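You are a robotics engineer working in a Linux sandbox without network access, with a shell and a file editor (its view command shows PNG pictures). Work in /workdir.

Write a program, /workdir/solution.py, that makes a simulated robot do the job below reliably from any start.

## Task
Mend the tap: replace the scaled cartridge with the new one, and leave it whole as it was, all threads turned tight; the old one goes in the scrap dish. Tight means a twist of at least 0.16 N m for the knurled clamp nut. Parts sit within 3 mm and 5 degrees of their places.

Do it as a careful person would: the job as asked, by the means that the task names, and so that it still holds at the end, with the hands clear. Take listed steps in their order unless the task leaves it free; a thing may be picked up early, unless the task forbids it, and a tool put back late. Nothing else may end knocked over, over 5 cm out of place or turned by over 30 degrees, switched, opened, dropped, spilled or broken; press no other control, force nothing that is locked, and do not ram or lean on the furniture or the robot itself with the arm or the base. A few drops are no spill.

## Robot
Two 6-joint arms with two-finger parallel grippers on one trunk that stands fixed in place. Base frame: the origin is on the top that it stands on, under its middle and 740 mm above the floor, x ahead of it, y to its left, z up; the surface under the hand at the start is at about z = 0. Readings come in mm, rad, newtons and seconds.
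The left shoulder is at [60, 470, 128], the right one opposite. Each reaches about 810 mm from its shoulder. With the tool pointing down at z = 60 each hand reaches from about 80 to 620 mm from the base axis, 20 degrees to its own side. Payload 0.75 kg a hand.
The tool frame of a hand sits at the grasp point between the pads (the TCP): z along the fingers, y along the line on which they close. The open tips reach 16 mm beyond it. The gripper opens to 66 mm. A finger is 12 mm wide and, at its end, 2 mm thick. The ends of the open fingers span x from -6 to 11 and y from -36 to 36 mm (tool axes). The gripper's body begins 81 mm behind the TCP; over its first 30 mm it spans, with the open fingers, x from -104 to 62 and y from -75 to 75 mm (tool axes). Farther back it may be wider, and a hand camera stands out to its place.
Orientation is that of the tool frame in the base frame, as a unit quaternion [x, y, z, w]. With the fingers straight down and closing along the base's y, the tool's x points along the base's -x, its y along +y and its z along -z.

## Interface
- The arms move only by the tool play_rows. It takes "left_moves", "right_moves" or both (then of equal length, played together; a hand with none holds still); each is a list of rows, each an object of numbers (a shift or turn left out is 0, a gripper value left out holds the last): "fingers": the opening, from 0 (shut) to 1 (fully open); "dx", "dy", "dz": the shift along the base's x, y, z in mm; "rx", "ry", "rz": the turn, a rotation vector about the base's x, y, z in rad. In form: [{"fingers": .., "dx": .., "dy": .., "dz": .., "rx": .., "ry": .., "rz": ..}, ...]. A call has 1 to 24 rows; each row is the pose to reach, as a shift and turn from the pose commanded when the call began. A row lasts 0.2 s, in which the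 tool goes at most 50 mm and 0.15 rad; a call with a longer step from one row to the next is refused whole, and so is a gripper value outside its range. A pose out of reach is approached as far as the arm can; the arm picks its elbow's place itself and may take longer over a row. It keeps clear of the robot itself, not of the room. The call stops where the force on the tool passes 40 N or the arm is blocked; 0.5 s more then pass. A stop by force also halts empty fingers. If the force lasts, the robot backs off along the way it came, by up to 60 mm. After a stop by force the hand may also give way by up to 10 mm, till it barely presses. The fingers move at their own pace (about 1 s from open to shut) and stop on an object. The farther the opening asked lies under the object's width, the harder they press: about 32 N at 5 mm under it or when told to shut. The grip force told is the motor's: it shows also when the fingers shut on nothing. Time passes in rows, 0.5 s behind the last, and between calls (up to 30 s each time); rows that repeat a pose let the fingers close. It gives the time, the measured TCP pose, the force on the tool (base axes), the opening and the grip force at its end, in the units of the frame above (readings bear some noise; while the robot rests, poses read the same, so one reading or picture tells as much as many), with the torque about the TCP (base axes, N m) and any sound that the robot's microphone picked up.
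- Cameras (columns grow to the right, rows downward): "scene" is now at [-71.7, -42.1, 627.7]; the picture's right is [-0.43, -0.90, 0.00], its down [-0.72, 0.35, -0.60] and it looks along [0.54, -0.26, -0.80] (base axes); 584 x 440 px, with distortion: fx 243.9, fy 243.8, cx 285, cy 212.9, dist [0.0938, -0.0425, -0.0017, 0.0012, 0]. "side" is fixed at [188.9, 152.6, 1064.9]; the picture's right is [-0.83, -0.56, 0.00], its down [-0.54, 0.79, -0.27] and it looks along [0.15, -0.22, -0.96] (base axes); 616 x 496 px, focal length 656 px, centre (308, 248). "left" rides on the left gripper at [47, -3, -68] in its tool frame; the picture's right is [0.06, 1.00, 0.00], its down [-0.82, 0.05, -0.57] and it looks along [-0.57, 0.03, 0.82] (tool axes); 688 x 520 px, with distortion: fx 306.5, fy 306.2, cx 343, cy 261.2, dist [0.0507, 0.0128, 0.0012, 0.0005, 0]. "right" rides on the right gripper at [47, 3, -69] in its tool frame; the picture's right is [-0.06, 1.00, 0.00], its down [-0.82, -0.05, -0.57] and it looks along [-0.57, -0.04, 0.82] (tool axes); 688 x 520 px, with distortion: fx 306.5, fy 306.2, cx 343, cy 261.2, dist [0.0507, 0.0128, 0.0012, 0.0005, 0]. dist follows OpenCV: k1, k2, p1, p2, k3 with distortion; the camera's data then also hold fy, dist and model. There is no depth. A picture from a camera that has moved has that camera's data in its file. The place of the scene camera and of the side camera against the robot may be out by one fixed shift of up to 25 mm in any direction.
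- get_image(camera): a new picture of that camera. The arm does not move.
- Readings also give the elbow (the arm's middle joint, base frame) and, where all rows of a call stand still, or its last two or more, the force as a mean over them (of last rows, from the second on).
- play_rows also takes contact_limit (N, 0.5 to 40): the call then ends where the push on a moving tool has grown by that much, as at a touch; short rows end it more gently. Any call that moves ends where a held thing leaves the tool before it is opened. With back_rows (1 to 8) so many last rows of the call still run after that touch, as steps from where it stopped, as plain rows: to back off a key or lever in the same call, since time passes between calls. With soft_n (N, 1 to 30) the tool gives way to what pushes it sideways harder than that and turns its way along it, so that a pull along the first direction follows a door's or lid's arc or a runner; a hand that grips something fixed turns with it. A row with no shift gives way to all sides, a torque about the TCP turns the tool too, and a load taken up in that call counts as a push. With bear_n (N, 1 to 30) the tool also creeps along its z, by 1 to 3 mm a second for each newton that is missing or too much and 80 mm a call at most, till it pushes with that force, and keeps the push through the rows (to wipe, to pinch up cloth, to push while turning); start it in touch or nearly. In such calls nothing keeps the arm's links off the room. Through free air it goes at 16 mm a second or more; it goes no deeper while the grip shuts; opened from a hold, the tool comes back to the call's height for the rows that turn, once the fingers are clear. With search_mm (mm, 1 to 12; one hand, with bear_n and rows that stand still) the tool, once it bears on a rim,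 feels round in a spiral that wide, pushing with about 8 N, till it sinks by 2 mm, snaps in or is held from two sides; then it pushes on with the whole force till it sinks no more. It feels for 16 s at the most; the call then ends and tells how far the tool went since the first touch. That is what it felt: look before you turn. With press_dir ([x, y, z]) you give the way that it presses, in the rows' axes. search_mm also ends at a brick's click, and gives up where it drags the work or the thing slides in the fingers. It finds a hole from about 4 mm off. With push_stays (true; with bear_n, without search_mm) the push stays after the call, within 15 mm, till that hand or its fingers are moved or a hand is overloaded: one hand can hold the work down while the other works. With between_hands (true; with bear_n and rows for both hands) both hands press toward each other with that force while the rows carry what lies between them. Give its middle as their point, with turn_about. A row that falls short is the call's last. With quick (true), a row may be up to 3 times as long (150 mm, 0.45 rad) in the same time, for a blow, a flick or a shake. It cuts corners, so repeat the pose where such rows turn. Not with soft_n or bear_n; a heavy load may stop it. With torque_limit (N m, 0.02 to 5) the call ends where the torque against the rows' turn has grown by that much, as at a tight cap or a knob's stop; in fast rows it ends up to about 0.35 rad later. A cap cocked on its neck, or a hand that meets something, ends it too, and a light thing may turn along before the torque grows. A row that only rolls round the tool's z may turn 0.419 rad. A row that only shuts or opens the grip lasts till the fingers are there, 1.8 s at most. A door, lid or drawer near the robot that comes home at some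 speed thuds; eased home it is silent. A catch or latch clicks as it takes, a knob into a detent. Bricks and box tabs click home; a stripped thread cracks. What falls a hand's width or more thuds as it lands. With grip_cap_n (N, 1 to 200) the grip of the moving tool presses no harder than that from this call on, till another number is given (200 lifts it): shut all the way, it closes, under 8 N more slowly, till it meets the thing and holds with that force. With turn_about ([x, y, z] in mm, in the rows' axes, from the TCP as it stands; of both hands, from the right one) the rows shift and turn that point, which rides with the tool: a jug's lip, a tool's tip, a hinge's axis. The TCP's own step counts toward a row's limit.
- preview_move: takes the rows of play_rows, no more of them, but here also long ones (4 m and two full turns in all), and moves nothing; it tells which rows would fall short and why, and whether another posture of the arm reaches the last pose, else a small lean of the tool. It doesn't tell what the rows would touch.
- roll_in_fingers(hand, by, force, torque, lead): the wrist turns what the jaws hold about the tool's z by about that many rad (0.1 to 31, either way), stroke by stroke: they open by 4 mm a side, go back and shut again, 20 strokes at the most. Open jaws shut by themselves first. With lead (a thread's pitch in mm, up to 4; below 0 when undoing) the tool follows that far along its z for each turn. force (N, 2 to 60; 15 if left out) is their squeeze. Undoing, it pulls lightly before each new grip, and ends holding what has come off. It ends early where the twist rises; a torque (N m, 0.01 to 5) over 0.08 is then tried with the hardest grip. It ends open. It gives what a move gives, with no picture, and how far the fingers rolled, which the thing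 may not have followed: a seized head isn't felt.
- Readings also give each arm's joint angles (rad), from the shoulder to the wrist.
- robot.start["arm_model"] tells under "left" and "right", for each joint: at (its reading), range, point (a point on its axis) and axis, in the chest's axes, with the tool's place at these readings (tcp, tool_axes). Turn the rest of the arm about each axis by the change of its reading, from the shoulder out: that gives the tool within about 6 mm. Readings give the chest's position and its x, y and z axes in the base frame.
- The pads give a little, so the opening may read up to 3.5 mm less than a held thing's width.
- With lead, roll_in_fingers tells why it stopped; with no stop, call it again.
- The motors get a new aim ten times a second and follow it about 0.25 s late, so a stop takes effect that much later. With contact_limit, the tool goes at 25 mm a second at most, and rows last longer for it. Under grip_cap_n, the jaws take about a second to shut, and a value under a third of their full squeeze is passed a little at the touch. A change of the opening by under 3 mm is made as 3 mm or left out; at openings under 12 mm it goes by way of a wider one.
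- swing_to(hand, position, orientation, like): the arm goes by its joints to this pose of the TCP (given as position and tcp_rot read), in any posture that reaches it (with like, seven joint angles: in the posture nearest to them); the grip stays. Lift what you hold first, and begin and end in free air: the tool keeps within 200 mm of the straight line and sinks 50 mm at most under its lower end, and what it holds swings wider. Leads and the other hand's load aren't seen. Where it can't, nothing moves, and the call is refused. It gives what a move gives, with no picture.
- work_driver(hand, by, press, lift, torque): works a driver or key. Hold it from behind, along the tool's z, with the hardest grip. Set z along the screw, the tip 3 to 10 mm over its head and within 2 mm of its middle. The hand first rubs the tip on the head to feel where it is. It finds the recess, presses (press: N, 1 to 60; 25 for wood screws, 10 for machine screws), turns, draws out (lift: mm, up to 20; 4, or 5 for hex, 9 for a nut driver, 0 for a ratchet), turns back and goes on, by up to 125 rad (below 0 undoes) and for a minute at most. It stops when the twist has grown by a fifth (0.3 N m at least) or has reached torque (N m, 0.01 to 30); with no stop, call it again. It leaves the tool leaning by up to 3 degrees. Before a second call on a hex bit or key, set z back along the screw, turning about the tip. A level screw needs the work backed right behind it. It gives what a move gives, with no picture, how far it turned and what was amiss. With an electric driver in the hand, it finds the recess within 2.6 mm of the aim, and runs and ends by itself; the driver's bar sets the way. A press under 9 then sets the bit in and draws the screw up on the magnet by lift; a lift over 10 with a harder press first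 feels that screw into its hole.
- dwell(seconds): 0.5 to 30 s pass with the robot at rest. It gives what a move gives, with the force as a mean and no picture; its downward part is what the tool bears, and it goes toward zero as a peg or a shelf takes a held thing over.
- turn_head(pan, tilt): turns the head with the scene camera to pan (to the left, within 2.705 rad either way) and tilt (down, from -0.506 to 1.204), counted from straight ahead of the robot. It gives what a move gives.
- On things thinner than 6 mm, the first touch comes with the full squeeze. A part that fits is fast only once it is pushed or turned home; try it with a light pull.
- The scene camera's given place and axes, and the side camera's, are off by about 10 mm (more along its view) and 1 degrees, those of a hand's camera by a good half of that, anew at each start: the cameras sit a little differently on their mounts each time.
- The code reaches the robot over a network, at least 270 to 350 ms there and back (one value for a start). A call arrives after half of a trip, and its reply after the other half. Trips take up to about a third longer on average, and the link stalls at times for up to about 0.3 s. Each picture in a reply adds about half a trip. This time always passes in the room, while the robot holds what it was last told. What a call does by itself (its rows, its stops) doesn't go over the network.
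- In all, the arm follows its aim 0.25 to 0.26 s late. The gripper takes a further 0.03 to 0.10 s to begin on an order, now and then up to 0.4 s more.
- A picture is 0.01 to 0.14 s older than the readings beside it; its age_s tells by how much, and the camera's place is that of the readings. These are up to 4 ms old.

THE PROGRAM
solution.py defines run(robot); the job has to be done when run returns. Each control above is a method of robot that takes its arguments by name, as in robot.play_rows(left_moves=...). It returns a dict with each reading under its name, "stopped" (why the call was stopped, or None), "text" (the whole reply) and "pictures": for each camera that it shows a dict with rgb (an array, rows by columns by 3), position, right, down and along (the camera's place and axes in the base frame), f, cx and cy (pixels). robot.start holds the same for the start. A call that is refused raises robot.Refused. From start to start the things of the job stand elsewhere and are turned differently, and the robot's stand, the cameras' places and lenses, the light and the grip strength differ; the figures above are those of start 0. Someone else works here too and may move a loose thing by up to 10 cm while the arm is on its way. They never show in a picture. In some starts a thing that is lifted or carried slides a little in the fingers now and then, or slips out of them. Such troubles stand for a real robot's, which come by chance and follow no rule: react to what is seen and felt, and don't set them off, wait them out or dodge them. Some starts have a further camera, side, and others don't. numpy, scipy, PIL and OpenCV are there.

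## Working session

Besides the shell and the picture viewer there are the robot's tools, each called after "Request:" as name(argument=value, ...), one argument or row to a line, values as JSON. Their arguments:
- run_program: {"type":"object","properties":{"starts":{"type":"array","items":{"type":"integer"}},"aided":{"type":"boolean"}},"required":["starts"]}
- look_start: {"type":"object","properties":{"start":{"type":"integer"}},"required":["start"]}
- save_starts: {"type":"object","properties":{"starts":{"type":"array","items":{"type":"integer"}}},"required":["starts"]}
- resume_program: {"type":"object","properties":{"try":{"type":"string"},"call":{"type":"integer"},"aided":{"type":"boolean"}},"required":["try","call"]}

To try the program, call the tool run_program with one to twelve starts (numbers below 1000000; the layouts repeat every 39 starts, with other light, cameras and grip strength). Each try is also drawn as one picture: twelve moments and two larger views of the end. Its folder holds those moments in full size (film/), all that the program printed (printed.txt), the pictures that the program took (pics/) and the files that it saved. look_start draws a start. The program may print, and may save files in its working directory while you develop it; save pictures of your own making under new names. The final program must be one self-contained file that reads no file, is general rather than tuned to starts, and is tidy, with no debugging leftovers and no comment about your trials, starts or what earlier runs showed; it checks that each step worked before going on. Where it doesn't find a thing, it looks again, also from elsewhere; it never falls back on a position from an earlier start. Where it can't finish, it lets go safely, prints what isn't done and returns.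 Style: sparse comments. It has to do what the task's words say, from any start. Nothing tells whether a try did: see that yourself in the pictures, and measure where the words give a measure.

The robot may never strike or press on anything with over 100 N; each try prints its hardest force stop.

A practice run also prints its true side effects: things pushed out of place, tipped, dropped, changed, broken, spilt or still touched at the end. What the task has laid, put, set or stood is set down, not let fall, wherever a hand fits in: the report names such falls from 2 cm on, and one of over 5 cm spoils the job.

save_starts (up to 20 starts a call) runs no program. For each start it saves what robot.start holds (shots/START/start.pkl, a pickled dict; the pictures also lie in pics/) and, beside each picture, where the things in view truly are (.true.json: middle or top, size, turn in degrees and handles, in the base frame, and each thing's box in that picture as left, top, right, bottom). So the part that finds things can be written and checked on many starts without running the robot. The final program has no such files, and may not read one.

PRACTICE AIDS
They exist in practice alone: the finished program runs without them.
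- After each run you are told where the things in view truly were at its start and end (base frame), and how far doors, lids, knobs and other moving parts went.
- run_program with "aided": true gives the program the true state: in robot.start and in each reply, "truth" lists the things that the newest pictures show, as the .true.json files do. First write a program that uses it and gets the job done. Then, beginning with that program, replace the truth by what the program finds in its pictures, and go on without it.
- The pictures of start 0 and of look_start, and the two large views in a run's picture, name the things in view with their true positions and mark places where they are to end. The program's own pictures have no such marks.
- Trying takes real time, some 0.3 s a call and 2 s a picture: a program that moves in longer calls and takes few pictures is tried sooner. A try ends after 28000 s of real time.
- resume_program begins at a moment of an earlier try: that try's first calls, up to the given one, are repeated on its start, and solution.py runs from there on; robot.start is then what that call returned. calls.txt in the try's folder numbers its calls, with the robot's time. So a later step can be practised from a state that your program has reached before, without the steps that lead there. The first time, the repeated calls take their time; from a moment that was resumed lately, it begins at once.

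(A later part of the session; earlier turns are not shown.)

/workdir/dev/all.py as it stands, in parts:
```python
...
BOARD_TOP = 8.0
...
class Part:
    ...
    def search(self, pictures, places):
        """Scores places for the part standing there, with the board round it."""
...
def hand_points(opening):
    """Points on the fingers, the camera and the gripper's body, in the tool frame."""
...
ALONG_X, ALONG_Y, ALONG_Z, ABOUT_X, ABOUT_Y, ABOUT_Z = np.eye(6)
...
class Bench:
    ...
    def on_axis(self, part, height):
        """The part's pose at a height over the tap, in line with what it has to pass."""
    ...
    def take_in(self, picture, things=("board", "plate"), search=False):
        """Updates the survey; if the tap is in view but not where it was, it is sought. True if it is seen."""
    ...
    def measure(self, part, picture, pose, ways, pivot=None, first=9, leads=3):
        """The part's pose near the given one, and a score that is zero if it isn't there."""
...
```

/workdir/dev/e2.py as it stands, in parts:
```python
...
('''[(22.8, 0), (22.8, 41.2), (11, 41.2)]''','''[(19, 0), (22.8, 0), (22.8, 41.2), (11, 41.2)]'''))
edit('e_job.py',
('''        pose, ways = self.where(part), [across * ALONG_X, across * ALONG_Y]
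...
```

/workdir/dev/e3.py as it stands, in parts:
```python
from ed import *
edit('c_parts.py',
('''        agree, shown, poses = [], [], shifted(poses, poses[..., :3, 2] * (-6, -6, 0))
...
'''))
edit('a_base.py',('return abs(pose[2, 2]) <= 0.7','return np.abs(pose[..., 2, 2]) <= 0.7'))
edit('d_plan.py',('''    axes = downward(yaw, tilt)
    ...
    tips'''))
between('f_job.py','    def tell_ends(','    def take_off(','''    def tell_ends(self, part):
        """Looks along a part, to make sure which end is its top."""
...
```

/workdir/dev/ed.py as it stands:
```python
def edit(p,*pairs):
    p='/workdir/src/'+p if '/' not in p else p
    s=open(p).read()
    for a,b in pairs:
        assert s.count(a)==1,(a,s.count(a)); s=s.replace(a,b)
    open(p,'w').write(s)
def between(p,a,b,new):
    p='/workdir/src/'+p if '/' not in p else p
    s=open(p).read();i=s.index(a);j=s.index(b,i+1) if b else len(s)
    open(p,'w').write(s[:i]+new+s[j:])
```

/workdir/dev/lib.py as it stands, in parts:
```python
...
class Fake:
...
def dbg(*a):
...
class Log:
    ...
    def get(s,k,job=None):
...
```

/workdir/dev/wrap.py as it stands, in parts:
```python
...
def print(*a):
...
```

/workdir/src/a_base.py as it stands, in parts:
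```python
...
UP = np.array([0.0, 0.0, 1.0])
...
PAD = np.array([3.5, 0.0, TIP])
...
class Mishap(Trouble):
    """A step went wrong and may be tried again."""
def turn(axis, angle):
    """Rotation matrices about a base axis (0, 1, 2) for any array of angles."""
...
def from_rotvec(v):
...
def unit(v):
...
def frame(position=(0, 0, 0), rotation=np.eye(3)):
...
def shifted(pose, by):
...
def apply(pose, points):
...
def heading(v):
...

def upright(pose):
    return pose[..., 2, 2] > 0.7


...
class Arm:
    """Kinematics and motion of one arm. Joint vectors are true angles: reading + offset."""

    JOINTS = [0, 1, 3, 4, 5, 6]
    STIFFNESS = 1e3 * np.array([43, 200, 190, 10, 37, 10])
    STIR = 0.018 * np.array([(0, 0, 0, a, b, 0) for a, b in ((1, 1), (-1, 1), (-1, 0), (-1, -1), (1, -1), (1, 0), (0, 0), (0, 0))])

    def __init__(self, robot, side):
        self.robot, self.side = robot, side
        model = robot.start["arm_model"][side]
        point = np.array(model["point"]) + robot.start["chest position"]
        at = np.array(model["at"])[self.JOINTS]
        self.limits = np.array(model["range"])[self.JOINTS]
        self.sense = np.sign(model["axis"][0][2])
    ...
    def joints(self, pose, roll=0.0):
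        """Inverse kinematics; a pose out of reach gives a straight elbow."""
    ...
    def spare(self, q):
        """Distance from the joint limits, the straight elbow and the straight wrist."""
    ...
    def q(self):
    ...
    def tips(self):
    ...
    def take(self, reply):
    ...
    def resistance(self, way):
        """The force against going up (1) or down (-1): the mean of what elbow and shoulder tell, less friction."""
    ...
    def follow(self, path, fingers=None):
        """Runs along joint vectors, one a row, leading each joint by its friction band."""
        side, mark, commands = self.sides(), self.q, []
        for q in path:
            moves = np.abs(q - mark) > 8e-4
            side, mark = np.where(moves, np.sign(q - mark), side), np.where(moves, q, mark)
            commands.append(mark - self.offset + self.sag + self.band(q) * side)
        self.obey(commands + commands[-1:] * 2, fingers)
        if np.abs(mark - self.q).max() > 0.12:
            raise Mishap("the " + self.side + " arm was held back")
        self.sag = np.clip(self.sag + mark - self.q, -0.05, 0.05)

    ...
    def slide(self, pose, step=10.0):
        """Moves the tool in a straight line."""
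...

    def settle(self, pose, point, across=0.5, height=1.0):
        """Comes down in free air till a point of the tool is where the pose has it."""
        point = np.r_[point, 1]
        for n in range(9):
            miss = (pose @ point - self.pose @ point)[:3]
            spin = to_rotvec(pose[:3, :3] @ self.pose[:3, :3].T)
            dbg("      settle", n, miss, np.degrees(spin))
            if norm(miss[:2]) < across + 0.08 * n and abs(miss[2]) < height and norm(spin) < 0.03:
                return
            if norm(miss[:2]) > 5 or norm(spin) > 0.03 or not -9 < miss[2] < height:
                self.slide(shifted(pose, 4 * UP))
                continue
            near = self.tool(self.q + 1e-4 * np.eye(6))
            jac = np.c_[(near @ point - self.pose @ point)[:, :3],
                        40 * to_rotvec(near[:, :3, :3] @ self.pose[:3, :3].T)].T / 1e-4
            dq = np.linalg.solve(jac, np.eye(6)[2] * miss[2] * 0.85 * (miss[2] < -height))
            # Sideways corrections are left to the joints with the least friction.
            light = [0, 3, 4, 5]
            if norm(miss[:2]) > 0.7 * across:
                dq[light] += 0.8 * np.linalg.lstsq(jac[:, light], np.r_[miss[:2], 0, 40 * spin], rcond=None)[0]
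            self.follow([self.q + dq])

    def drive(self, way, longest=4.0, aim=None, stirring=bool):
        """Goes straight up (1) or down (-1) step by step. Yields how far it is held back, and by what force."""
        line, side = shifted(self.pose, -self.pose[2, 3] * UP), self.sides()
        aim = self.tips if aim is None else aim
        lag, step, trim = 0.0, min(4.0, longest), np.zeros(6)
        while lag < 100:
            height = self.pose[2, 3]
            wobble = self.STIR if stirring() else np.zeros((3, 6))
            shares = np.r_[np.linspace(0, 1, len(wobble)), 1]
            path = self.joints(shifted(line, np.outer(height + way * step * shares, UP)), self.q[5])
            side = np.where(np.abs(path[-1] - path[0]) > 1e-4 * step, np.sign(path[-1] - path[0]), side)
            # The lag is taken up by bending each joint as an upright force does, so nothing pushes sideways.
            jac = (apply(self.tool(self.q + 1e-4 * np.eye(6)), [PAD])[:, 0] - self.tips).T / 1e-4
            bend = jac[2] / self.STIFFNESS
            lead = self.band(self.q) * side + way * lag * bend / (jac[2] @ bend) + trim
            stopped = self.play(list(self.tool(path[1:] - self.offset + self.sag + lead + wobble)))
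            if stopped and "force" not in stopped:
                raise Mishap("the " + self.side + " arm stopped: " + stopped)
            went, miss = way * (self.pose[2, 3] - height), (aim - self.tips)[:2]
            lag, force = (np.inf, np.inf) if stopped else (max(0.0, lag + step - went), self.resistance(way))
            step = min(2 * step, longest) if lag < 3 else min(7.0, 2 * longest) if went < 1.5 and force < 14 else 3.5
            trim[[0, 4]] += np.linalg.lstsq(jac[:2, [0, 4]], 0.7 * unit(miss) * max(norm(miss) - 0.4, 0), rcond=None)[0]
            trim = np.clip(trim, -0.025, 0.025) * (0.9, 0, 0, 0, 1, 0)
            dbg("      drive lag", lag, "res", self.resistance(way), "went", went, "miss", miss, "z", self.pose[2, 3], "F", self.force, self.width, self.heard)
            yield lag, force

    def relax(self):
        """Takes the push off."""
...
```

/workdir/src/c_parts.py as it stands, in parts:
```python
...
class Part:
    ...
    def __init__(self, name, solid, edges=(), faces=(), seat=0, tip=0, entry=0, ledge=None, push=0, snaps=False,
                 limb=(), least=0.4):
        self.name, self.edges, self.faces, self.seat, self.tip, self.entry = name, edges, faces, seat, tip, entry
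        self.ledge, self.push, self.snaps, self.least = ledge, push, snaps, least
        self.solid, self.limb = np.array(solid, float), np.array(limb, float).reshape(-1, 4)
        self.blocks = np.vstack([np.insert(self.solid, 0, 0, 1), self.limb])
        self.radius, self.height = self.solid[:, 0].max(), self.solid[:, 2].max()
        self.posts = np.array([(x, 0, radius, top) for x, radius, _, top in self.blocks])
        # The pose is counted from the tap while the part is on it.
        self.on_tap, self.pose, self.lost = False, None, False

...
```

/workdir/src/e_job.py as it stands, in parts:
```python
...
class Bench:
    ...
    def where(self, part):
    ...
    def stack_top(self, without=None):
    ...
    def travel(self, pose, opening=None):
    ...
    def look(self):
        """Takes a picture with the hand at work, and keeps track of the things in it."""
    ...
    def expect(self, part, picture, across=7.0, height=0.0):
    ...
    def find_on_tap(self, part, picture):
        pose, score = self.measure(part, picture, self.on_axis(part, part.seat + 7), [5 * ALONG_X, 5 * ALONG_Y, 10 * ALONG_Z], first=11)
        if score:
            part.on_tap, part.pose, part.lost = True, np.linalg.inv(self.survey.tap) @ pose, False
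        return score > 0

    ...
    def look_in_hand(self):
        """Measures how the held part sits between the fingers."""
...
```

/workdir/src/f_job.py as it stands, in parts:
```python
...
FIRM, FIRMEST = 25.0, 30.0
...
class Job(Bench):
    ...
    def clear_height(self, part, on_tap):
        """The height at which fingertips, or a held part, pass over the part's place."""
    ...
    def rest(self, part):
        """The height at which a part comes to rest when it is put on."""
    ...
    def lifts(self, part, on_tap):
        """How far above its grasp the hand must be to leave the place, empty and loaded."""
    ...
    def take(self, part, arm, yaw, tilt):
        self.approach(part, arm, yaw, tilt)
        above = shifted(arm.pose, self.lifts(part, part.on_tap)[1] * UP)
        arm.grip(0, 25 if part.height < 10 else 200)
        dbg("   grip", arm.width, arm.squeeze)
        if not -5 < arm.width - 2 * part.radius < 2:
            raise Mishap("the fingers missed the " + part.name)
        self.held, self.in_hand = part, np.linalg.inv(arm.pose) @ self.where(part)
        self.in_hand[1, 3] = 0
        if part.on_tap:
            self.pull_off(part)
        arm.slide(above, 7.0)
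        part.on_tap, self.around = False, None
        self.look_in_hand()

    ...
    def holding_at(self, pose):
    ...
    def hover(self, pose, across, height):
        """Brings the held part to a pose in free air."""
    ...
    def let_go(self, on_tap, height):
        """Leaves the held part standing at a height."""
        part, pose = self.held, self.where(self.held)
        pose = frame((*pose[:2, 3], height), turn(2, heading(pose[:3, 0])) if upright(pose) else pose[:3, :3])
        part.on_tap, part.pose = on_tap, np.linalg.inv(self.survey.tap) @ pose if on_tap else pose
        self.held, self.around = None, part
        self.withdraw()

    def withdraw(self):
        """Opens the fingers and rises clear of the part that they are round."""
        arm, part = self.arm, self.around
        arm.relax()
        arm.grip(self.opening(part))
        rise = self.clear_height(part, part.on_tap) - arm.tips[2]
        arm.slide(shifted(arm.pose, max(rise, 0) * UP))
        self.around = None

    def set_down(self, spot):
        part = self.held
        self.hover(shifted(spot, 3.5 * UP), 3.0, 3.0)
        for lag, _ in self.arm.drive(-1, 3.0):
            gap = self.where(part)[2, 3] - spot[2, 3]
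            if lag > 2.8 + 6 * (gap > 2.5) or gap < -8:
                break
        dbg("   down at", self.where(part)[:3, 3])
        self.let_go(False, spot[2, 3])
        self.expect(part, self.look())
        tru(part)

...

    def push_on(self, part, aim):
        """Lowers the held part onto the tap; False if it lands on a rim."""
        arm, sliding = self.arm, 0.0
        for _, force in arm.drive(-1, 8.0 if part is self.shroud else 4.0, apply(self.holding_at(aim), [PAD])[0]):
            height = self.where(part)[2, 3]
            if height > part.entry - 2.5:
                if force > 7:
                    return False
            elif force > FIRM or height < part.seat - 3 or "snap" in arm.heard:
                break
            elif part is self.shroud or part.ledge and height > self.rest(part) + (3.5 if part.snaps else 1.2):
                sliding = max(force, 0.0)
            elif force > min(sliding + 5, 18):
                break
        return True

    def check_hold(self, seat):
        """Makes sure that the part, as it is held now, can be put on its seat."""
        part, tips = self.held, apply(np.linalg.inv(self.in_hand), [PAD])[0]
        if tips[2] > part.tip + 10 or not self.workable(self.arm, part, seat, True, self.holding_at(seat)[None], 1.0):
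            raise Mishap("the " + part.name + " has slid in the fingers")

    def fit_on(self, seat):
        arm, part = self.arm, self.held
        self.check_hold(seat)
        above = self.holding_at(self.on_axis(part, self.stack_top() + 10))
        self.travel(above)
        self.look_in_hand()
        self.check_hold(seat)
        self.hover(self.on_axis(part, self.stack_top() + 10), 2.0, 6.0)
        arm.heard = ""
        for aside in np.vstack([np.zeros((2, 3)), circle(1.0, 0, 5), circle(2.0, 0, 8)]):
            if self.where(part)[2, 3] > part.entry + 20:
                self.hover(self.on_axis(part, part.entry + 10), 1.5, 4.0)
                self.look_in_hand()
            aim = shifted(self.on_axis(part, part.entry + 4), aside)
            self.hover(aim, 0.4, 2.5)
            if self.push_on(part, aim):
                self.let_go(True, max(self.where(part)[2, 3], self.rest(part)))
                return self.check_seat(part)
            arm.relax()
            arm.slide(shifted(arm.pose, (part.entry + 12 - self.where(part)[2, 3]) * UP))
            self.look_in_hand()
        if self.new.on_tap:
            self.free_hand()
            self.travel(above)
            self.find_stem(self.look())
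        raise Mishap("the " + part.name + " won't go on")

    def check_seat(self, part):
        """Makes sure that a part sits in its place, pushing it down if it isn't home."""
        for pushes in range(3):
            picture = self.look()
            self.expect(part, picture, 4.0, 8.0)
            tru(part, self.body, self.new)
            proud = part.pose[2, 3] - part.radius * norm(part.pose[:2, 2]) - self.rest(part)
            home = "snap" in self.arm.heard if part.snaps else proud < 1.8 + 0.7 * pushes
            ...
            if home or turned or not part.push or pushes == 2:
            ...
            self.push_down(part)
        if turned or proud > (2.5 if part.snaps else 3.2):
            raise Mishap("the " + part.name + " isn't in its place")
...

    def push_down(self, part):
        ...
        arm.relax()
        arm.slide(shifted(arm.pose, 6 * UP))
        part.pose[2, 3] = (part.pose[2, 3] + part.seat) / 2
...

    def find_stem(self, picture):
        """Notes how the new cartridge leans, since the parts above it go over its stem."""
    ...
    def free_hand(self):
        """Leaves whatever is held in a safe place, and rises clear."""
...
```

```bash
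cd /workdir/dev && cat > /tmp/a.py <<'E'
import sys; sys.path.insert(0,'/workdir/dev')
from lib import *
G=Log(sys.argv[1]);last=None
for k in range(1,G.n+1):
    r=G.L[G.idx[k]][2];T={t['name']:t for t in r.get('truth',[]) if 'centre' in t}
    t=T.get('new cartridge');b=T.get('mixer tap body')
    s=(t and (t['centre'],t['foot_top_z'],t['tilt']), b and b['centre'][:2])
    if s!=last: print(k,*s)
    last=s
E
python3 /tmp/a.py 031_start150
```

```text
1 ([350.0, -45.0, 135.0], [98.0, 172.0], 0) [337.0, -15.0]
6 ([350.0, -44.0, 135.0], [98.0, 172.0], 1) [337.0, -15.0]
8 ([350.0, -45.0, 135.0], [98.0, 172.0], 1) [337.0, -15.0]
14 ([350.0, -44.0, 136.0], [98.0, 173.0], 1) [337.0, -15.0]
16 ([350.0, -44.0, 135.0], [98.0, 173.0], 2) [337.0, -15.0]
18 ([349.0, -42.0, 136.0], [98.0, 174.0], 4) [337.0, -15.0]
20 ([350.0, -43.0, 136.0], [98.0, 173.0], 2) [337.0, -15.0]
22 ([349.0, -42.0, 136.0], [98.0, 175.0], 5) [337.0, -15.0]
24 ([349.0, -41.0, 136.0], [98.0, 175.0], 6) [336.0, -14.0]
25 ([349.0, -42.0, 136.0], [98.0, 175.0], 6) [336.0, -14.0]
26 ([350.0, -43.0, 136.0], [99.0, 174.0], 2) [336.0, -14.0]
28 ([349.0, -43.0, 136.0], [98.0, 174.0], 3) [336.0, -14.0]
34 ([348.0, -45.0, 136.0], [98.0, 174.0], 3) [336.0, -15.0]
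36 ([350.0, -44.0, 135.0], [98.0, 173.0], 1) [336.0, -15.0]
38 ([349.0, -45.0, 136.0], [98.0, 173.0], 2) [336.0, -15.0]
40 ([348.0, -47.0, 136.0], [97.0, 175.0], 5) [336.0, -15.0]
42 ([349.0, -46.0, 136.0], [98.0, 174.0], 4) [336.0, -15.0]
44 ([350.0, -45.0, 135.0], [98.0, 173.0], 1) [336.0, -15.0]
52 ([349.0, -46.0, 136.0], [98.0, 174.0], 4) [336.0, -15.0]
54 ([349.0, -46.0, 136.0], [98.0, 174.0], 3) [336.0, -15.0]
56 ([349.0, -47.0, 136.0], [98.0, 174.0], 4) [336.0, -15.0]
58 ([348.0, -47.0, 136.0], [97.0, 175.0], 6) [336.0, -15.0]
62 ([347.0, -48.0, 137.0], [98.0, 176.0], 7) [336.0, -16.0]
```

```bash
cd /workdir && for n in "new cartridge" "clamp nut" "limiter ring" "shroud" "lever"; do echo "## $n"; python3 dev/t22.py "$n" 02 030 2>&1 | grep '|' | cut -c1-340; done; python3 dev/t22.py "limiter ring" 027 030 | cut -c1-200;  python3 dev/t22.py "lever" 027 030 | cut -c1-240
```

```text
## new cartridge
## clamp nut
## limiter ring
## shroud
## lever
3/42 0. 172:-3/0.9 172:-0/0.8 172:5/0.2 172:1/0.6 172:12/0.7 | 173:-1/1.0 172:-2/1.0 172:2/0.8 172:8/0.6 | 175:-2/1.9 172:-4/1.8 172:2/1.7 172:5/1.4 172:10/1.5 | 175:-1/0.4 172:-1/0.5 172:2/0.2 172:6/0.4 172:4/0.5 172:14/0.2 | 173:-3/0.5 172:-1/0.5 172:5/0.6 172:-2/0.4 172:12/0.7 | 172:-1/0.4 172:0/0.4 172:7/0.4 173:8/0.7 | 172:-2/0.5 1 -
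7/103 8. 170:0/1.1 163:-2/0.6 159:-1/0.6 154:-1/0.7 151:-1/0.9 148:-1/0.8 148:1/0.8 148:6/0.7 -> 149.
7/112 0. 171:-3/0.4 168:-2/1.1 161:1/0.4 156:1/0.3 152:1/0.1 148:1/0.2 148:8/0.2 -> 149.
7/62 0. 174:-1/1.3 168:-3/0.8 162:-3/0.7 157:-2/0.9 155:-2/0.6 151:-2/0.8 148:-0/0.5 148:2/0.3 148:6/0.4 -> 149.
0/122 4. 174:-2/1.1 170:-1/1.0 170:1/1.1 166:-0/1.4 165:-4/1.3 156:0/1.7 150:-0/1.6 149:2/1.4 148:5/1.4 -> 149.
0/137 4. 171:-1/1.1 168:-2/0.3 167:-2/0.8 158:-1/0.7 152:-2/0.9 148:-2/0.8 148:-2/0.7 148:1/0.7 148:5/0.8 -> 149.
0/151 0. 173:-3/0.5 169:-3/0.4 165:-3/0.6 161:1/0.3 158:2/0.4 153:1/0.3 150:3/0.4 148:8/0.2 -> 149.
7/103 8. 171:-2/0.9 170:-0/0.4 166:-1/0.4 161:-6/0.9 161:1/0.8 161:5/0.7 161:5/0.7 182:-1/0.5 182:-3/0.9 182:-0/1.0 181:8/1.3 181:11/1.7 180:16/1.7 180:12/2.2 180:22/2.0 -> 160.
7/112 0. 173:-3/0.4 171:-3/0.7 168:-2/0.7 164:1/0.8 161:3/0.8 161:11/0.9 184:-2/1.0 182:-1/0.7 181:1/0.6 181:7/0.6 181:7/1.0 180:18/1.0 180:16/1.2 180:20/1.0 -> 160.
7/47 0. 171:-3/0.7 165:-3/0.4 161:-0/0.4 161:1/0.5 161:7/0.7 188:-1/1.0 185:1/0.8 183:2/0.3 183:4/0.3 183:6/0.2 183:12/0.1 182:17/0.6 181:20/0.1 -> 160.
7/62 0. 173:-3/0.4 170:-2/0.7 166:-3/0.5 163:-3/0.8 162:-2/0.8 161:5/0.8 186:-2/0.1 182:-1/0.5 182:0/0.6 182:6/0.5 182:10/0.7 181:15/0.7 181:14/1.0 180:23/0.6 -> 160.
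0/122 4. 170:-2/0.3 167:-4/0.6 162:-4/1.2 162:-7/1.0 162:3/1.1 162:4/0.9 161:-1/0.5 161:8/0.4 -> 161.35
0/127 0. 173:-3/0.9 170:-2/0.6 165:1/0.9 161:3/0.9 161:10/1.3 183:-2/1.7 181:-1/1.2 181:2/1.0 181:7/0.9 180:10/0.7 180:17/0.8 180:18/0.7 -> 160.
0/137 4. 176:-1/0.6 173:-2/0.7 170:0/0.7 169:-2/0.6 162:-5/0.5 162:-1/0.5 162:4/0.6 162:1/0.6 162:5/0.7 182:-1/0.2 180:1/0.2 180:4/0.2 181:5/1.4 179:11/1.4 179:13/1.6 179:17/1.2 -> 160.
0/145 8. 170:-1/0.5 166:-3/0.3 164:-3/0.9 162:-8/1.3 161:-0/1.3 161:3/1.2 161:-3/0.8 161:8/0.8 181:-1/2.3 180:-3/1.2 180:4/0.5 180:8/1.5 179:12/1.9 178:10/1.6 -> 160.
0/151 0. 171:0/0.5 166:0/0.5 161:0/0.7 161:9/0.7 188:-2/0.6 183:-0/1.2 183:4/1.2 183:8/1.3 183:14/1.4 183:15/1.6 183:19/1.6 182:25/1.4 -> 160.
```

```bash
cd /workdir/dev && cat > t26.py <<'E'
from lib import *
import re
for f in [f for a in sys.argv[1:] for f in sorted(glob.glob(f'/workdir/runs/{a}*/dbg.txt'))]:
    run=f.split('/')[-2]
    try: G=Log(run)
    except Exception: continue
    txt=open(f).read()
    skip={int(m) for m in re.findall(r'^ *(\d+) p\d+ +(?:drive|turn|stroke|grip)',txt,re.M)}
    A={s:Arm(Fake(G.start),s) for s in('left','right')};R=[]
    for i,(n,k,r) in enumerate(G.L):
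        if n!='play_rows' or i+1 in skip or 'grip_cap_n' in k: continue
        s='left' if 'left_moves' in k else 'right'
        if len(k[s+'_moves'])<3 or len(k[s+'_moves'])==24: continue
        A[s].take(r);R.append((round(A[s].resistance(-1),1),i+1))
    R.sort();print(run,len(R),np.percentile([r[0] for r in R],[1,50,95]),[(float(a),b) for a,b in R[-5:]])
E
python3 t26.py 027 029 030
cat > /tmp/a.py <<'E'
import sys; sys.path.insert(0,'/workdir/dev')
import lib
from lib import *
lib.VERBOSE=True
G=Log('030_start150')
for k in (64,66,67,68):
    j,p=G.get(k);lib.VERBOSE=False;j.take_in(p);lib.VERBOSE=True;part=j.collar
    j.measure(part,p,j.on_axis(part,part.seat+8),[2*ALONG_X,2*ALONG_Y,8*ALONG_Z],first=9)
    j.measure(part,p,j.on_axis(part,part.seat+8),[8*ALONG_Z,0.3*ABOUT_X,0.3*ABOUT_Y],first=9)
E
python3 /tmp/a.py
```

```text
027_start103 208 [-9.29 -3.2   2.06] [(2.3, 399), (2.5, 233), (2.5, 402), (2.9, 106), (2.9, 469)]
027_start111 186 [-8.82 -3.05  1.68] [(2.1, 77), (2.3, 100), (2.6, 53), (2.9, 98), (3.0, 101)]
027_start112 184 [-8.82 -2.5   2.18] [(2.6, 267), (2.6, 302), (2.9, 229), (3.0, 52), (3.0, 269)]
027_start47 186 [-9.27 -2.45  2.7 ] [(3.0, 309), (3.0, 455), (3.1, 306), (3.1, 475), (3.5, 307)]
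027_start62 196 [-9.11 -2.55  2.2 ] [(2.6, 97), (2.6, 456), (2.9, 186), (3.1, 259), (3.4, 423)]
029_start111 204 [-9.69 -2.8   2.  ] [(2.4, 173), (2.4, 264), (2.4, 331), (2.4, 523), (3.9, 231)]
030_start122 217 [-9.3 -3.   1.9] [(2.2, 435), (2.3, 266), (2.4, 299), (2.9, 489), (3.1, 227)]
030_start127 215 [-9.   -2.1   2.23] [(2.5, 430), (2.5, 499), (2.7, 502), (2.8, 233), (3.1, 429)]
030_start137 192 [-9.27 -3.    2.19] [(2.6, 263), (2.7, 269), (2.7, 459), (3.2, 268), (3.4, 192)]
030_start145 211 [-9.39 -3.2   2.  ] [(2.3, 242), (2.3, 340), (2.4, 105), (2.4, 454), (2.4, 512)]
030_start150 211 [-9.27  0.3  30.95] [(34.0, 314), (34.2, 349), (35.1, 383), (35.9, 338), (36.0, 394)]
030_start151 176 [-9.03 -2.25  2.23] [(2.4, 261), (2.5, 64), (2.5, 236), (2.6, 99), (2.7, 263)]
   measure thrust collar outline 0.48 colour 0.72 [ 2.43 -1.02 -0.43] tilt [0. 0.] spin 0.0 at [356.4  -43.08 141.57]
   measure thrust collar outline 0.52 colour 0.81 [0.   0.   1.22] tilt [10.18 -0.38] spin 0.0 at [353.97 -42.06 143.22]
   measure thrust collar outline 0.69 colour 0.88 [ 2.8   0.95 -4.2 ] tilt [0. 0.] spin 0.0 at [356.71 -41.28 137.8 ]
   measure thrust collar outline 0.73 colour 0.84 [0.   0.   1.83] tilt [ 27.94 -10.2 ] spin 0.0 at [353.91 -42.23 143.83]
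   measure thrust collar outline 0.67 colour 0.83 [ 2.61  0.03 -4.06] tilt [0. 0.] spin 0.0 at [356.6  -43.19 137.94]
   measure thrust collar outline 0.65 colour 0.89 [0.   0.   2.12] tilt [ 12.41 -10.59] spin 0.0 at [353.98 -43.22 144.12]
   measure thrust collar outline 0.46 colour 0.4 [-0.25 -1.04 -9.36] tilt [0. 0.] spin 0.0 at [353.53 -44.3  132.64]
   measure thrust collar outline 0.51 colour 0.71 [ 0.    0.   -8.52] tilt [15.33  0.17] spin 0.0 at [353.79 -43.26 133.48]
```

```bash
cd /workdir/dev && cat > t27.py <<'E'
import re,glob,sys,numpy as np
R={}
for f in [f for a in sys.argv[1:] for f in sorted(glob.glob(f'/workdir/runs/{a}*/dbg.txt'))]:
    step=0;drove=False
    for l in open(f):
        m=re.search(r'== (\d+)',l)
        if m: step=int(m[1]);drove=False;fit=False
        if 'plan' in l: fit='fit_on' in l
        if ' turn ' in l: fit=False
        if 'drive' in l: drove=True
        m=re.search(r'(?:look|search) (\d+) (\d+) \[(.*?)\]',l)
        if m: tap=np.array(m[3].split(),float);sh=int(m[2])
        m=re.search(r'measure (.*?) outline (\S+) colour (\S+).* at \[(.*?)\]',l)
        if m and drove and step>=7 and fit:
            at=np.array(m[4].split(),float);drove=False
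            R.setdefault(m[1],[]).append(f"{np.hypot(*(at[:2]-tap)):.1f}/{at[2]:.1f}/{m[2]}")
for k,v in R.items(): print(k,' '.join(v))
E
python3 t27.py 023_start67 025 027 029 030
```

```text
new cartridge 0.0/98.8/0.64 0.0/99.3/0.65 0.0/100.2/0.73 0.0/99.9/0.72 0.0/99.1/0.74 0.0/100.5/0.64 0.0/99.8/0.65 0.0/99.5/0.63 0.0/97.9/0.67 0.0/99.4/0.67 0.0/98.6/0.72 0.0/97.5/0.68 0.0/99.7/0.67 0.0/98.4/0.65 0.0/98.8/0.68 0.0/97.5/0.68 0.0/99.0/0.73 0.0/99.8/0.67 0.0/96.0/0.68 0.0/97.6/0.73
thrust collar 2.9/135.7/0.65 1.2/132.1/0.7 3.3/135.6/0.68 2.2/135.4/0.69 0.7/134.8/0.7 0.8/135.2/0.74 0.7/142.3/0.69 1.3/134.1/0.7 1.9/135.8/0.72 0.7/134.6/0.68 1.0/135.2/0.67 1.5/135.0/0.76 1.4/135.1/0.74 2.1/135.1/0.7 6.2/130.2/0.52 1.3/180.5/0.37 1.9/135.2/0.75
clamp nut 0.6/108.9/0.59 0.5/108.8/0.64 0.4/111.2/0.61 0.8/108.6/0.64 157.7/8.0/0.37 0.5/109.2/0.63 0.4/109.2/0.67 1.0/108.1/0.63 0.3/108.7/0.63 0.6/108.1/0.61 0.5/109.1/0.64 0.2/109.6/0.71 0.6/108.6/0.63 0.4/108.9/0.62
limiter ring 1.8/150.3/0.59 2.4/150.3/0.61 0.5/149.9/0.63 1.3/149.3/0.53 1.5/150.3/0.63 0.3/149.5/0.68 0.4/149.6/0.6 2.2/151.2/0.55 2.4/151.6/0.54 1.6/151.7/0.56 1.8/149.7/0.63 1.1/149.3/0.7 1.6/149.6/0.56 2.1/149.9/0.7 1.6/150.2/0.65
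shroud 0.7/97.8/0.52 0.7/97.6/0.61 0.5/97.9/0.6 0.9/97.7/0.55 1.0/97.2/0.65 0.4/97.9/0.59 1.0/97.0/0.59 1.1/97.1/0.65 0.7/97.4/0.57 1.0/97.3/0.61 1.0/97.3/0.63 0.8/98.0/0.52 1.0/97.3/0.64
lever 0.6/160.1/0.58 0.5/160.5/0.62 0.5/160.0/0.66 0.4/161.3/0.52 0.4/160.0/0.52 0.6/160.6/0.62 0.1/159.7/0.63 0.3/161.3/0.62 0.5/160.0/0.61 0.9/161.6/0.57 0.9/160.3/0.56 0.3/161.8/0.6 0.1/160.6/0.61 1.0/161.3/0.6 3.1/185.0/0.58 1.0/161.5/0.56 0.8/160.7/0.55 0.9/161.4/0.59 0.3/160.4/0.56 0.4/161.4/0.6 0.3/159.8/0.57 0.6/161.5/0.61 0.3/159.8/0.59 0.5/161.2/0.65 0.2/159.8/0.65
```

```bash
cd /workdir && cat > /tmp/e.py <<'E'
import sys; sys.path.insert(0,'/workdir/dev')
from ed import *
edit('a_base.py',
('''    def drive(self, way, longest=4.0, aim=None, stirring=bool):
        """Goes straight up (1) or down (-1) step by step. Yields how far it is held back, and by what force."""
''','''    def drive(self, way, longest=4.0, aim=None, stir_above=np.inf):
        """Goes straight up (1) or down (-1) step by step. Yields how far it is held back, and by what force.

        Above the given height the wrist stirs meanwhile, so that a held part finds its way past a rim.
        """
'''),
('self.STIR if stirring() else','self.STIR if height > stir_above else'),
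('STIR = 0.018','STIR = 0.016'),
('''        if np.abs(mark - self.q).max() > 0.12:
            raise Mishap("the " + self.side + " arm was held back")
''','''        if np.abs(mark - self.q).max() > 0.12 or self.resistance(-1) > 12:
            self.relax()
            raise Mishap("the " + self.side + " arm was held back")
'''),
('''    def settle(self, pose''','''    def rise(self, by, step=10.0):
        """Lifts the fingers straight up; at the end of its reach the hand leans for that."""
        pose = shifted(self.pose, max(by, 0) * UP)
        axis = unit(np.cross(pose[:3, 3] - self.shoulder, UP))
        poses = frame(pose[:3, 3], [from_rotvec(lean * axis) @ pose[:3, :3] for lean in np.arange(0, 0.3, 0.02)])
        self.slide(poses[(self.spare(self.joints(poses, self.q[5])) > 0).argmax()], step)

    def settle(self, pose'''))
edit('e_job.py',
('''        pose, score = self.measure(part, picture, self.on_axis(part, part.seat + 7), [5 * ALONG_X, 5 * ALONG_Y, 10 * ALONG_Z], first=11)
        if score:
            part.on_tap, part.pose, part.lost = True, np.linalg.inv(self.survey.tap) @ pose, False
''','''        ways = [10 * ALONG_Z, 0.25 * ABOUT_X, 0.25 * ABOUT_Y]
        pose, score = self.measure(part, picture, self.on_axis(part, part.seat + 7), ways, first=11)
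        if score:
            part.on_tap, part.pose, part.lost = True, levelled(np.linalg.inv(self.survey.tap) @ pose), False
'''))
edit('a_base.py',
('''def upright(pose):''','''def levelled(pose):
    return frame(pose[:3, 3], turn(2, heading(pose[:3, 0])))


def upright(pose):'''))
edit('f_job.py',
('''        pose = frame((*pose[:2, 3], height), turn(2, heading(pose[:3, 0])) if upright(pose) else pose[:3, :3])
''','''        pose = shifted(levelled(pose) if upright(pose) else pose, (height - pose[2, 3]) * UP)
'''),
('''        above = shifted(arm.pose, self.lifts(part, part.on_tap)[1] * UP)
        arm.grip''','''        above = arm.pose[2, 3] + self.lifts(part, part.on_tap)[1]
        arm.grip'''),
('arm.slide(above, 7.0)','arm.rise(above - arm.pose[2, 3], 7.0)'),
('''        rise = self.clear_height(part, part.on_tap) - arm.tips[2]
        arm.slide(shifted(arm.pose, max(rise, 0) * UP))
''','''        arm.rise(self.clear_height(part, part.on_tap) - arm.tips[2])
'''),
('arm.slide(shifted(arm.pose, 6 * UP))','arm.rise(6)'),
('''        self.hover(shifted(spot, 3.5 * UP), 3.0, 3.0)
        for lag, _ in self.arm.drive(-1, 3.0):
            gap = self.where(part)[2, 3] - spot[2, 3]
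''','''        overhang = max(0.0, BOARD_TOP - apply(self.holding_at(spot), hand_points(self.arm.width))[:, 2].min())
        self.hover(shifted(spot, (overhang + 3.5) * UP), 3.0, 3.0)
        for lag, _ in self.arm.drive(-1, 3.0):
            gap = self.where(part)[2, 3] - spot[2, 3] - overhang
'''),
('self.expect(part, picture, 4.0, 8.0)','self.expect(part, picture, 3.0, 8.0)'),
('''        if turned or proud > (2.5 if part.snaps else 3.2):''','''        if turned or not -3.5 < proud < (2.5 if part.snaps else 3.2):'''))
between('f_job.py','    def push_on','    def check_hold','''    def push_on(self, part, stir):
        """Lowers the held part onto the tap; False if it lands on a rim."""
        arm, sliding = self.arm, 0.0
        aim = self.on_axis(part, part.entry + 3.5)
        self.hover(aim, 0.4, 2.0)
        hand = self.holding_at(aim)
        longest = 2.0 if stir else 8.0 if part is self.shroud else 4.0
        # A thin part that catches on a rim tips in the fingers, and jams only farther down.
        rim = part.entry - (9.0 if part.thin else 2.5)
        for _, force in arm.drive(-1, longest, apply(hand, [PAD])[0], hand[2, 3] - 8.5 if stir else np.inf):
            height = self.where(part)[2, 3]
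            if height > rim:
                if force > 7:
                    return False
            elif force > FIRM or height < part.seat - 3 or "snap" in arm.heard:
                break
            elif part is self.shroud or part.ledge and height > self.rest(part) + (3.5 if part.snaps else 1.2):
                sliding = max(force, 0.0)
            elif force > min(sliding + 5, 18):
                break
        return True

''')
between('f_job.py','    def fit_on','    def check_seat','''    def fit_on(self, seat):
        arm, part = self.arm, self.held
        self.check_hold(seat)
        above = self.holding_at(self.on_axis(part, self.stack_top() + 10))
        self.travel(above)
        self.look_in_hand()
        self.check_hold(seat)
        self.hover(self.on_axis(part, self.stack_top() + 10), 2.0, 6.0)
        if self.where(part)[2, 3] > part.entry + 20:
            self.hover(self.on_axis(part, part.entry + 10), 1.5, 4.0)
            picture = self.look_in_hand()
            if part is self.collar:
                self.find_stem(picture)
        arm.heard = ""
        for attempt in range(4):
            if self.push_on(part, stir=part.thin or attempt > 0):
                self.let_go(True, max(self.where(part)[2, 3], self.rest(part)))
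                return self.check_seat(part)
            arm.relax()
            arm.rise(part.entry + 12 - self.where(part)[2, 3])
            self.look_in_hand()
            self.check_hold(seat)
        if self.new.on_tap:
            self.free_hand()
            self.travel(above)
            self.find_stem(self.look())
        raise Mishap("the " + part.name + " won't go on")

''')
edit('f_job.py',('25 if part.height < 10 else 200','25 if part.thin else 200'))
edit('c_parts.py',('''        self.posts = np.array([(x, 0''','''        self.thin = self.height < 10
        self.posts = np.array([(x, 0'''))
E
python3 /tmp/e.py; grep -n "stem\|measure thrust" runs/031_start150/dbg.txt | sed -n 1,16p | cut -c1-150
```

```text
3: 256 p1      measure thrust collar outline 0.81 colour 1.0 [0.  0.2 0. ] tilt [0. 0.] spin 0.0 at [358.59 161.23   8.  ]
11: 260 p2      measure thrust collar outline 0.76 colour 1.0 [ 0.09 -0.27  0.  ] tilt [0. 0.] spin 0.0 at [358.67 160.96   8.  ]
17: 264 p3      measure thrust collar outline 0.6 colour 1.0 [ 0.42 -0.28 -0.37] tilt [ 0.6  -0.28] spin 0.0 at [357.96 161.65  85.46]
18: 264 p3      measure thrust collar outline 0.61 colour 1.0 [-0.18  0.25  0.26] tilt [ 1.59 -1.32] spin 0.0 at [357.77 161.89  85.72]
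19: 264 p3      measure thrust collar outline 0.61 colour 1.0 [-0.15  0.16  0.2 ] tilt [ 1.58 -1.3 ] spin 0.0 at [357.81 161.8   85.66]
23: 266 p4      measure thrust collar outline 0.59 colour 0.94 [-0.05  0.13 -0.02] tilt [ 0.2  -0.32] spin 0.0 at [353.71 -42.17 178.54]
24: 266 p4      measure thrust collar outline 0.59 colour 0.94 [-0.01 -0.01 -0.  ] tilt [ 0.2  -0.32] spin 0.0 at [353.71 -42.18 178.54]
25: 266 p4      measure thrust collar outline 0.59 colour 0.94 [0. 0. 0.] tilt [ 0.2  -0.32] spin 0.0 at [353.71 -42.17 178.54]
32: 268 p5      measure thrust collar outline 0.57 colour 0.95 [-0.06 -0.17 -0.04] tilt [-0.08  0.11] spin 0.0 at [354.39 -42.78 161.99]
33: 268 p5      measure thrust collar outline 0.57 colour 0.95 [ 0.19 -0.14 -0.21] tilt [-0.37  0.4 ] spin 0.0 at [354.58 -42.92 161.78]
34: 268 p5      measure thrust collar outline 0.57 colour 0.95 [ 0.05 -0.05 -0.06] tilt [-0.21  0.24] spin 0.0 at [354.44 -42.83 161.92]
37: 268 p5      stem 0.58 [-0.13 -1.11]
52: 283 p6      measure thrust collar outline 0.43 colour 0.36 [ 1.52 -2.39 -1.52] tilt [0.51 0.24] spin 0.0 at [353.6  -41.22 160.78]
53: 283 p6      measure thrust collar outline 0.47 colour 0.62 [ 3.45 -2.74  0.42] tilt [-6.67  7.64] spin 0.0 at [355.53 -41.57 162.73]
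54: 283 p6      measure thrust collar outline 0.57 colour 0.79 [ 1.17 -1.21 -0.44] tilt [-22.07  23.45] spin 0.0 at [356.7  -42.78 162.28]
59: 287 p7      measure thrust collar outline 0.62 colour 0.97 [-0.91  0.22  3.17] tilt [-0.77  0.71] spin 0.0 at [398.5  147.96  95.78]
```

```bash
cd /workdir && cat > /tmp/e.py <<'E'
import sys; sys.path.insert(0,'/workdir/dev')
from ed import *
edit('f_job.py',('''            picture = self.look_in_hand()
            if part is self.collar:
                self.find_stem(picture)
''','''            self.look_in_hand()
'''))
E
python3 /tmp/e.py; awk '/== 1 /{f=1} /== 2 /{f=0} f' runs/030_start122/dbg.txt | grep -v -e settle | cut -c1-170 | head -40; awk '/== 12 /{f=1} f' runs/030_start122/dbg.txt | grep -v -e settle -e " look " | cut -c1-170 | head -26; python3 dev/t21.py lever 027 030 | cut -c1-200
```

```text
  39 p17  == 1 take off the lever t 94 real 130
  39 p17   plan lever park left [-86.67   8.  ] [218.96  99.76   8.  ]
  42 p18     look 17 17 [358.3   16.12] 69.14 [-0.17 -0.65 -0.43 -0.34 -0.09 -0.14]
  42 p18     measure lever outline 0.54 colour 1.0 [-0.67  0.03  0.  ] tilt [0. 0.] spin 0.03 at [357.63  16.15 160.  ]
  45 p19     look 17 17 [358.17  16.41] 69.21 [-0.4  -0.65 -0.45 -0.05 -0.14  0.2 ]
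  45 p19     measure lever outline 0.62 colour 1.0 [-0.05 -0.28  0.  ] tilt [0. 0.] spin -0.42 at [357.45  16.16 160.  ]
  47 p19     grip 47.0 32.6
  48 p19        drive lag 4.18 res -0.07 went -0.18 miss [-0.01 -0.2 ] z 182.9 F [-11.7  15.7  -6.6] 47.0 
  49 p19        drive lag 10.89 res 4.82 went 0.29 miss [ 0.07 -0.31] z 183.19 F [-12.8  18.  -12.2] 47.0 
  50 p19        drive lag 17.69 res 6.32 went 0.2 miss [ 0.09 -0.24] z 183.39 F [ -4.1   6.3 -10.3] 47.0 
  51 p19        drive lag 23.2 res 14.72 went 1.49 miss [-0.48 -1.8 ] z 184.88 F [-16.8  24.6 -24.2] 47.2 
  52 p19     STOP stopped in row 3 (left hand): the force on the tool passed its limit at 40 N (the readings are from after the stop); the commanded pose is now the measu
  52 p19        drive lag inf res -3.79 went 1.12 miss [-0.82  0.89] z 186.0 F [ 4.7 -7.8  4. ] 47.0 
Trying again: the lever won't come off
  56 p19  == 1 take off the lever t 133 real 188
  57 p20     look 16 16 [358.82  15.61] 69.58 [-0.38 -0.77 -0.42 -0.27 -0.04  0.06]
  57 p20     measure lever outline 0.55 colour 1.0 [-0.6  -0.15 -7.1 ] tilt [0. 0.] spin -0.44 at [358.22  15.46 159.9 ]
  57 p20   plan lever park left [-86.74   8.  ] [218.81  99.94   8.  ]
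  57 p20     resync [  1.64 -13.64  14.57  -4.15  -9.59   2.87]
  60 p21     look 16 16 [358.76  15.53] 69.67 [-0.47 -0.65 -0.36 -0.59 -0.01 -0.11]
  60 p21     measure lever outline 0.55 colour 1.0 [-0.09  0.05  0.  ] tilt [0. 0.] spin 0.42 at [358.07  15.43 159.9 ]
  63 p22     look 18 18 [358.62  15.68] 69.75 [-0.11 -0.53 -0.29  0.09  0.    0.13]
  63 p22     measure lever outline 0.63 colour 1.0 [ 0.   -0.27  0.  ] tilt [0. 0.] spin -0.56 at [357.94  15.31 159.9 ]
  65 p22     grip 47.2 33.4
  66 p22        drive lag 4.01 res -0.77 went -0.01 miss [ 0.09 -0.15] z 180.61 F [-11.6  16.2  -5.9] 47.2 
  67 p22        drive lag 10.85 res 4.15 went 0.16 miss [ 0.16 -0.25] z 180.77 F [-14.   18.  -11.6] 47.2 
  68 p22        drive lag 17.7 res 5.41 went 0.15 miss [ 0.19 -0.24] z 180.92 F [-11.4  16.7 -12.3] 47.2 
  69 p22        drive lag 23.15 res 9.47 went 1.55 miss [-0.54 -0.3 ] z 182.47 F [ -2.5   5.3 -13.1] 47.2 
  70 p22        drive lag 26.6 res 6.06 went 0.05 miss [-0.84  1.02] z 182.52 F [-2.1  3.4 -9.2] 47.0 
  71 p22        drive lag 15.5 res 3.66 went 18.09 miss [1.42 5.81] z 200.62 F [ 2.  -3.2 -4.9] 47.2 pop
  73 p23     look 17 17 [359.16  15.02] 70.1 [-0.13 -0.06  0.02 -0.33  0.07 -0.11]
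  73 p23     measure lever outline 0.6 colour 1.0 [-0.06  0.74 -1.34] tilt [-0.1  0.1] spin -1.0 at [358.2   15.52 182.95]
  73 p23     measure lever outline 0.61 colour 1.0 [ 0.03 -0.51 -0.19] tilt [-0.16  1.36] spin 0.36 at [358.24  15.02 182.76]
  73 p23     measure lever outline 0.62 colour 1.0 [ 0.03 -0.53 -0.22] tilt [-0.17  1.4 ] spin 0.35 at [358.23  14.99 182.73]
  73 p23     in hand [ 4.47 -0.03 21.65] [-8.16  0.07] width 47.2
  75 p24     look 25 25 [359.86  15.5 ] 70.34 [ 0.94 -0.44 -0.1   0.49  0.16 -0.04]
  75 p24     measure lever outline 0.53 colour 1.0 [-0.11 -0.15 -0.2 ] tilt [0.04 0.12] spin -0.04 at [219.1  100.45  91.31]
  75 p24     measure lever outline 0.57 colour 1.0 [ 0.09 -0.59 -0.18] tilt [-0.06  1.5 ] spin 0.42 at [219.19  99.87  91.13]
  75 p24     measure lever outline 0.56 colour 1.0 [-0.    0.   -0.06] tilt [-0.06  1.4 ] spin -0.09 at [219.19  99.87  91.07]
  75 p24     in hand [ 3.8  -0.11 22.13] [-6.79  0.07] width 47.2
 485 p91  == 12 fit the lever t 894 real 1499
 485 p91   plan lever fit_on left [-96.97   4.  ] [338.48  16.63 160.  ]
 487 p92     measure lever outline 0.61 colour 1.0 [0.05 1.63 0.  ] tilt [0. 0.] spin -0.32 at [217.3  101.75   8.  ]
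 491 p93     measure lever outline 0.56 colour 1.0 [0.03 0.44 0.  ] tilt [0. 0.] spin 0.2 at [217.33 102.19   8.  ]
 492 p93     grip 47.0 32.9
 494 p94     measure lever outline 0.57 colour 1.0 [ 0.03 -0.16 -0.49] tilt [-0.11 -0.76] spin 0.48 at [218.57 104.7   83.2 ]
 494 p94     measure lever outline 0.58 colour 1.0 [-0.07 -0.36 -0.16] tilt [-0.01  0.1 ] spin 0.07 at [218.5  104.34  83.05]
 494 p94     measure lever outline 0.58 colour 1.0 [-0.06 -0.51 -0.37] tilt [0.01 0.25] spin 0.1 at [218.51 104.19  82.83]
 494 p94     in hand [ 4.9   0.05 22.18] [-4.13 -0.05] width 47.0
 496 p95     measure lever outline 0.6 colour 1.0 [-0.24 -0.23 -0.04] tilt [ 0.09 -0.09] spin 0.18 at [338.97  16.74 182.53]
 496 p95     measure lever outline 0.6 colour 1.0 [0.05 0.04 0.06] tilt [0.14 0.08] spin 0.14 at [339.02  16.77 182.59]
 496 p95     measure lever outline 0.6 colour 1.0 [-0.01 -0.04 -0.07] tilt [0.14 0.08] spin 0.19 at [338.96  16.7  182.46]
 496 p95     in hand [ 4.61 -0.11 22.24] [-4.13 -0.05] width 47.0
 501 p95        drive lag 0.19 res -1.51 went 3.81 miss [0.31 0.14] z 192.95 F [ 13.8 -22.    6.9] 47.0 
 502 p95        drive lag 0.31 res -3.63 went 3.88 miss [0.55 0.28] z 189.07 F [ 12.2 -20.3   4.1] 47.0 
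 503 p95        drive lag 0.0 res -3.52 went 4.47 miss [-0.21  1.22] z 184.6 F [ 15. -23.   5.] 47.0 
 504 p95        drive lag 3.82 res -7.29 went 0.18 miss [-0.13  1.  ] z 184.42 F [ 1.4 -2.  -4.8] 47.0 
 505 p95        drive lag 10.67 res 2.92 went 0.15 miss [-0.21  1.13] z 184.27 F [ 11.6 -19.4  10.4] 47.0 
 506 p95        drive lag 17.52 res 3.99 went 0.15 miss [-0.14  0.89] z 184.12 F [ 12.1 -19.6  11.6] 47.0 
 507 p95        drive lag 24.07 res -0.82 went 0.45 miss [0.22 0.44] z 183.67 F [-2.8  3.2  0.2] 47.0 
 508 p95        drive lag 30.56 res 7.98 went 0.51 miss [0.   0.37] z 183.16 F [ 0.7 -2.7 10.8] 47.0 
 512 p96     measure lever outline 0.6 colour 1.0 [ 1.   -1.37  0.72] tilt [0. 0.] spin 5.07 at [339.58  15.24 161.35]
Trying again: the lever isn't in its place
 512 p96  == 12 fit the lever t 940 real 1588
 512 p96   plan lever fit_on left [-88.42   4.  ] [338.77  16.87 160.  ]
 514 p97     measure lever outline 0.59 colour 1.0 [ 0.17 -0.05  0.  ] tilt [0. 0.] spin 0.11 at [339.55  15.16 161.35]
027_start103 8. -0:-1/19/0 0:-1/4/0 0:4/1/0 0:14/27/0 14:5/5/4
027_start111 0. -0:0/19/0 0:8/24/1 0:0/1/1 0:4/8/1 18:2/11/2
027_start112 0. 0:15/9/0 6:4/0/0 12:5/2/1
027_start47 0. -0:-1/15/0 0:4/16/0 0:10/16/0 12:4/4/2
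027_start62 0. 0:-1/14/0 0:3/7/0 0:8/3/0 10:5/2/1 20:4/5/1
030_start122 8. -0:-0/20/0 0:5/22/0 0:6/8/0 2:15/30/2 3:-4/9/1 -2:-1/20/0 -2:4/23/0 -2:5/20/0 -1:9/6/1 -1:6/4/1 18:4/4/6
030_start127 0. -0:12/6/0 1:16/7/1 10:5/3/2 17:4/1/2
030_start137 4. 0:-2/21/0 0:2/13/0 0:8/23/0 9:6/6/2 15:4/1/2
030_start145 12. 0:0/12/0 0:6/18/0 0:7/17/0 0:8/9/0 15:5/4/5
030_start150 0. 0:1/19/0 1:7/21/0 8:4/7/0 13:4/8/0
030_start151 0. 0:9/6/0 9:2/9/1 19:4/2/1
```

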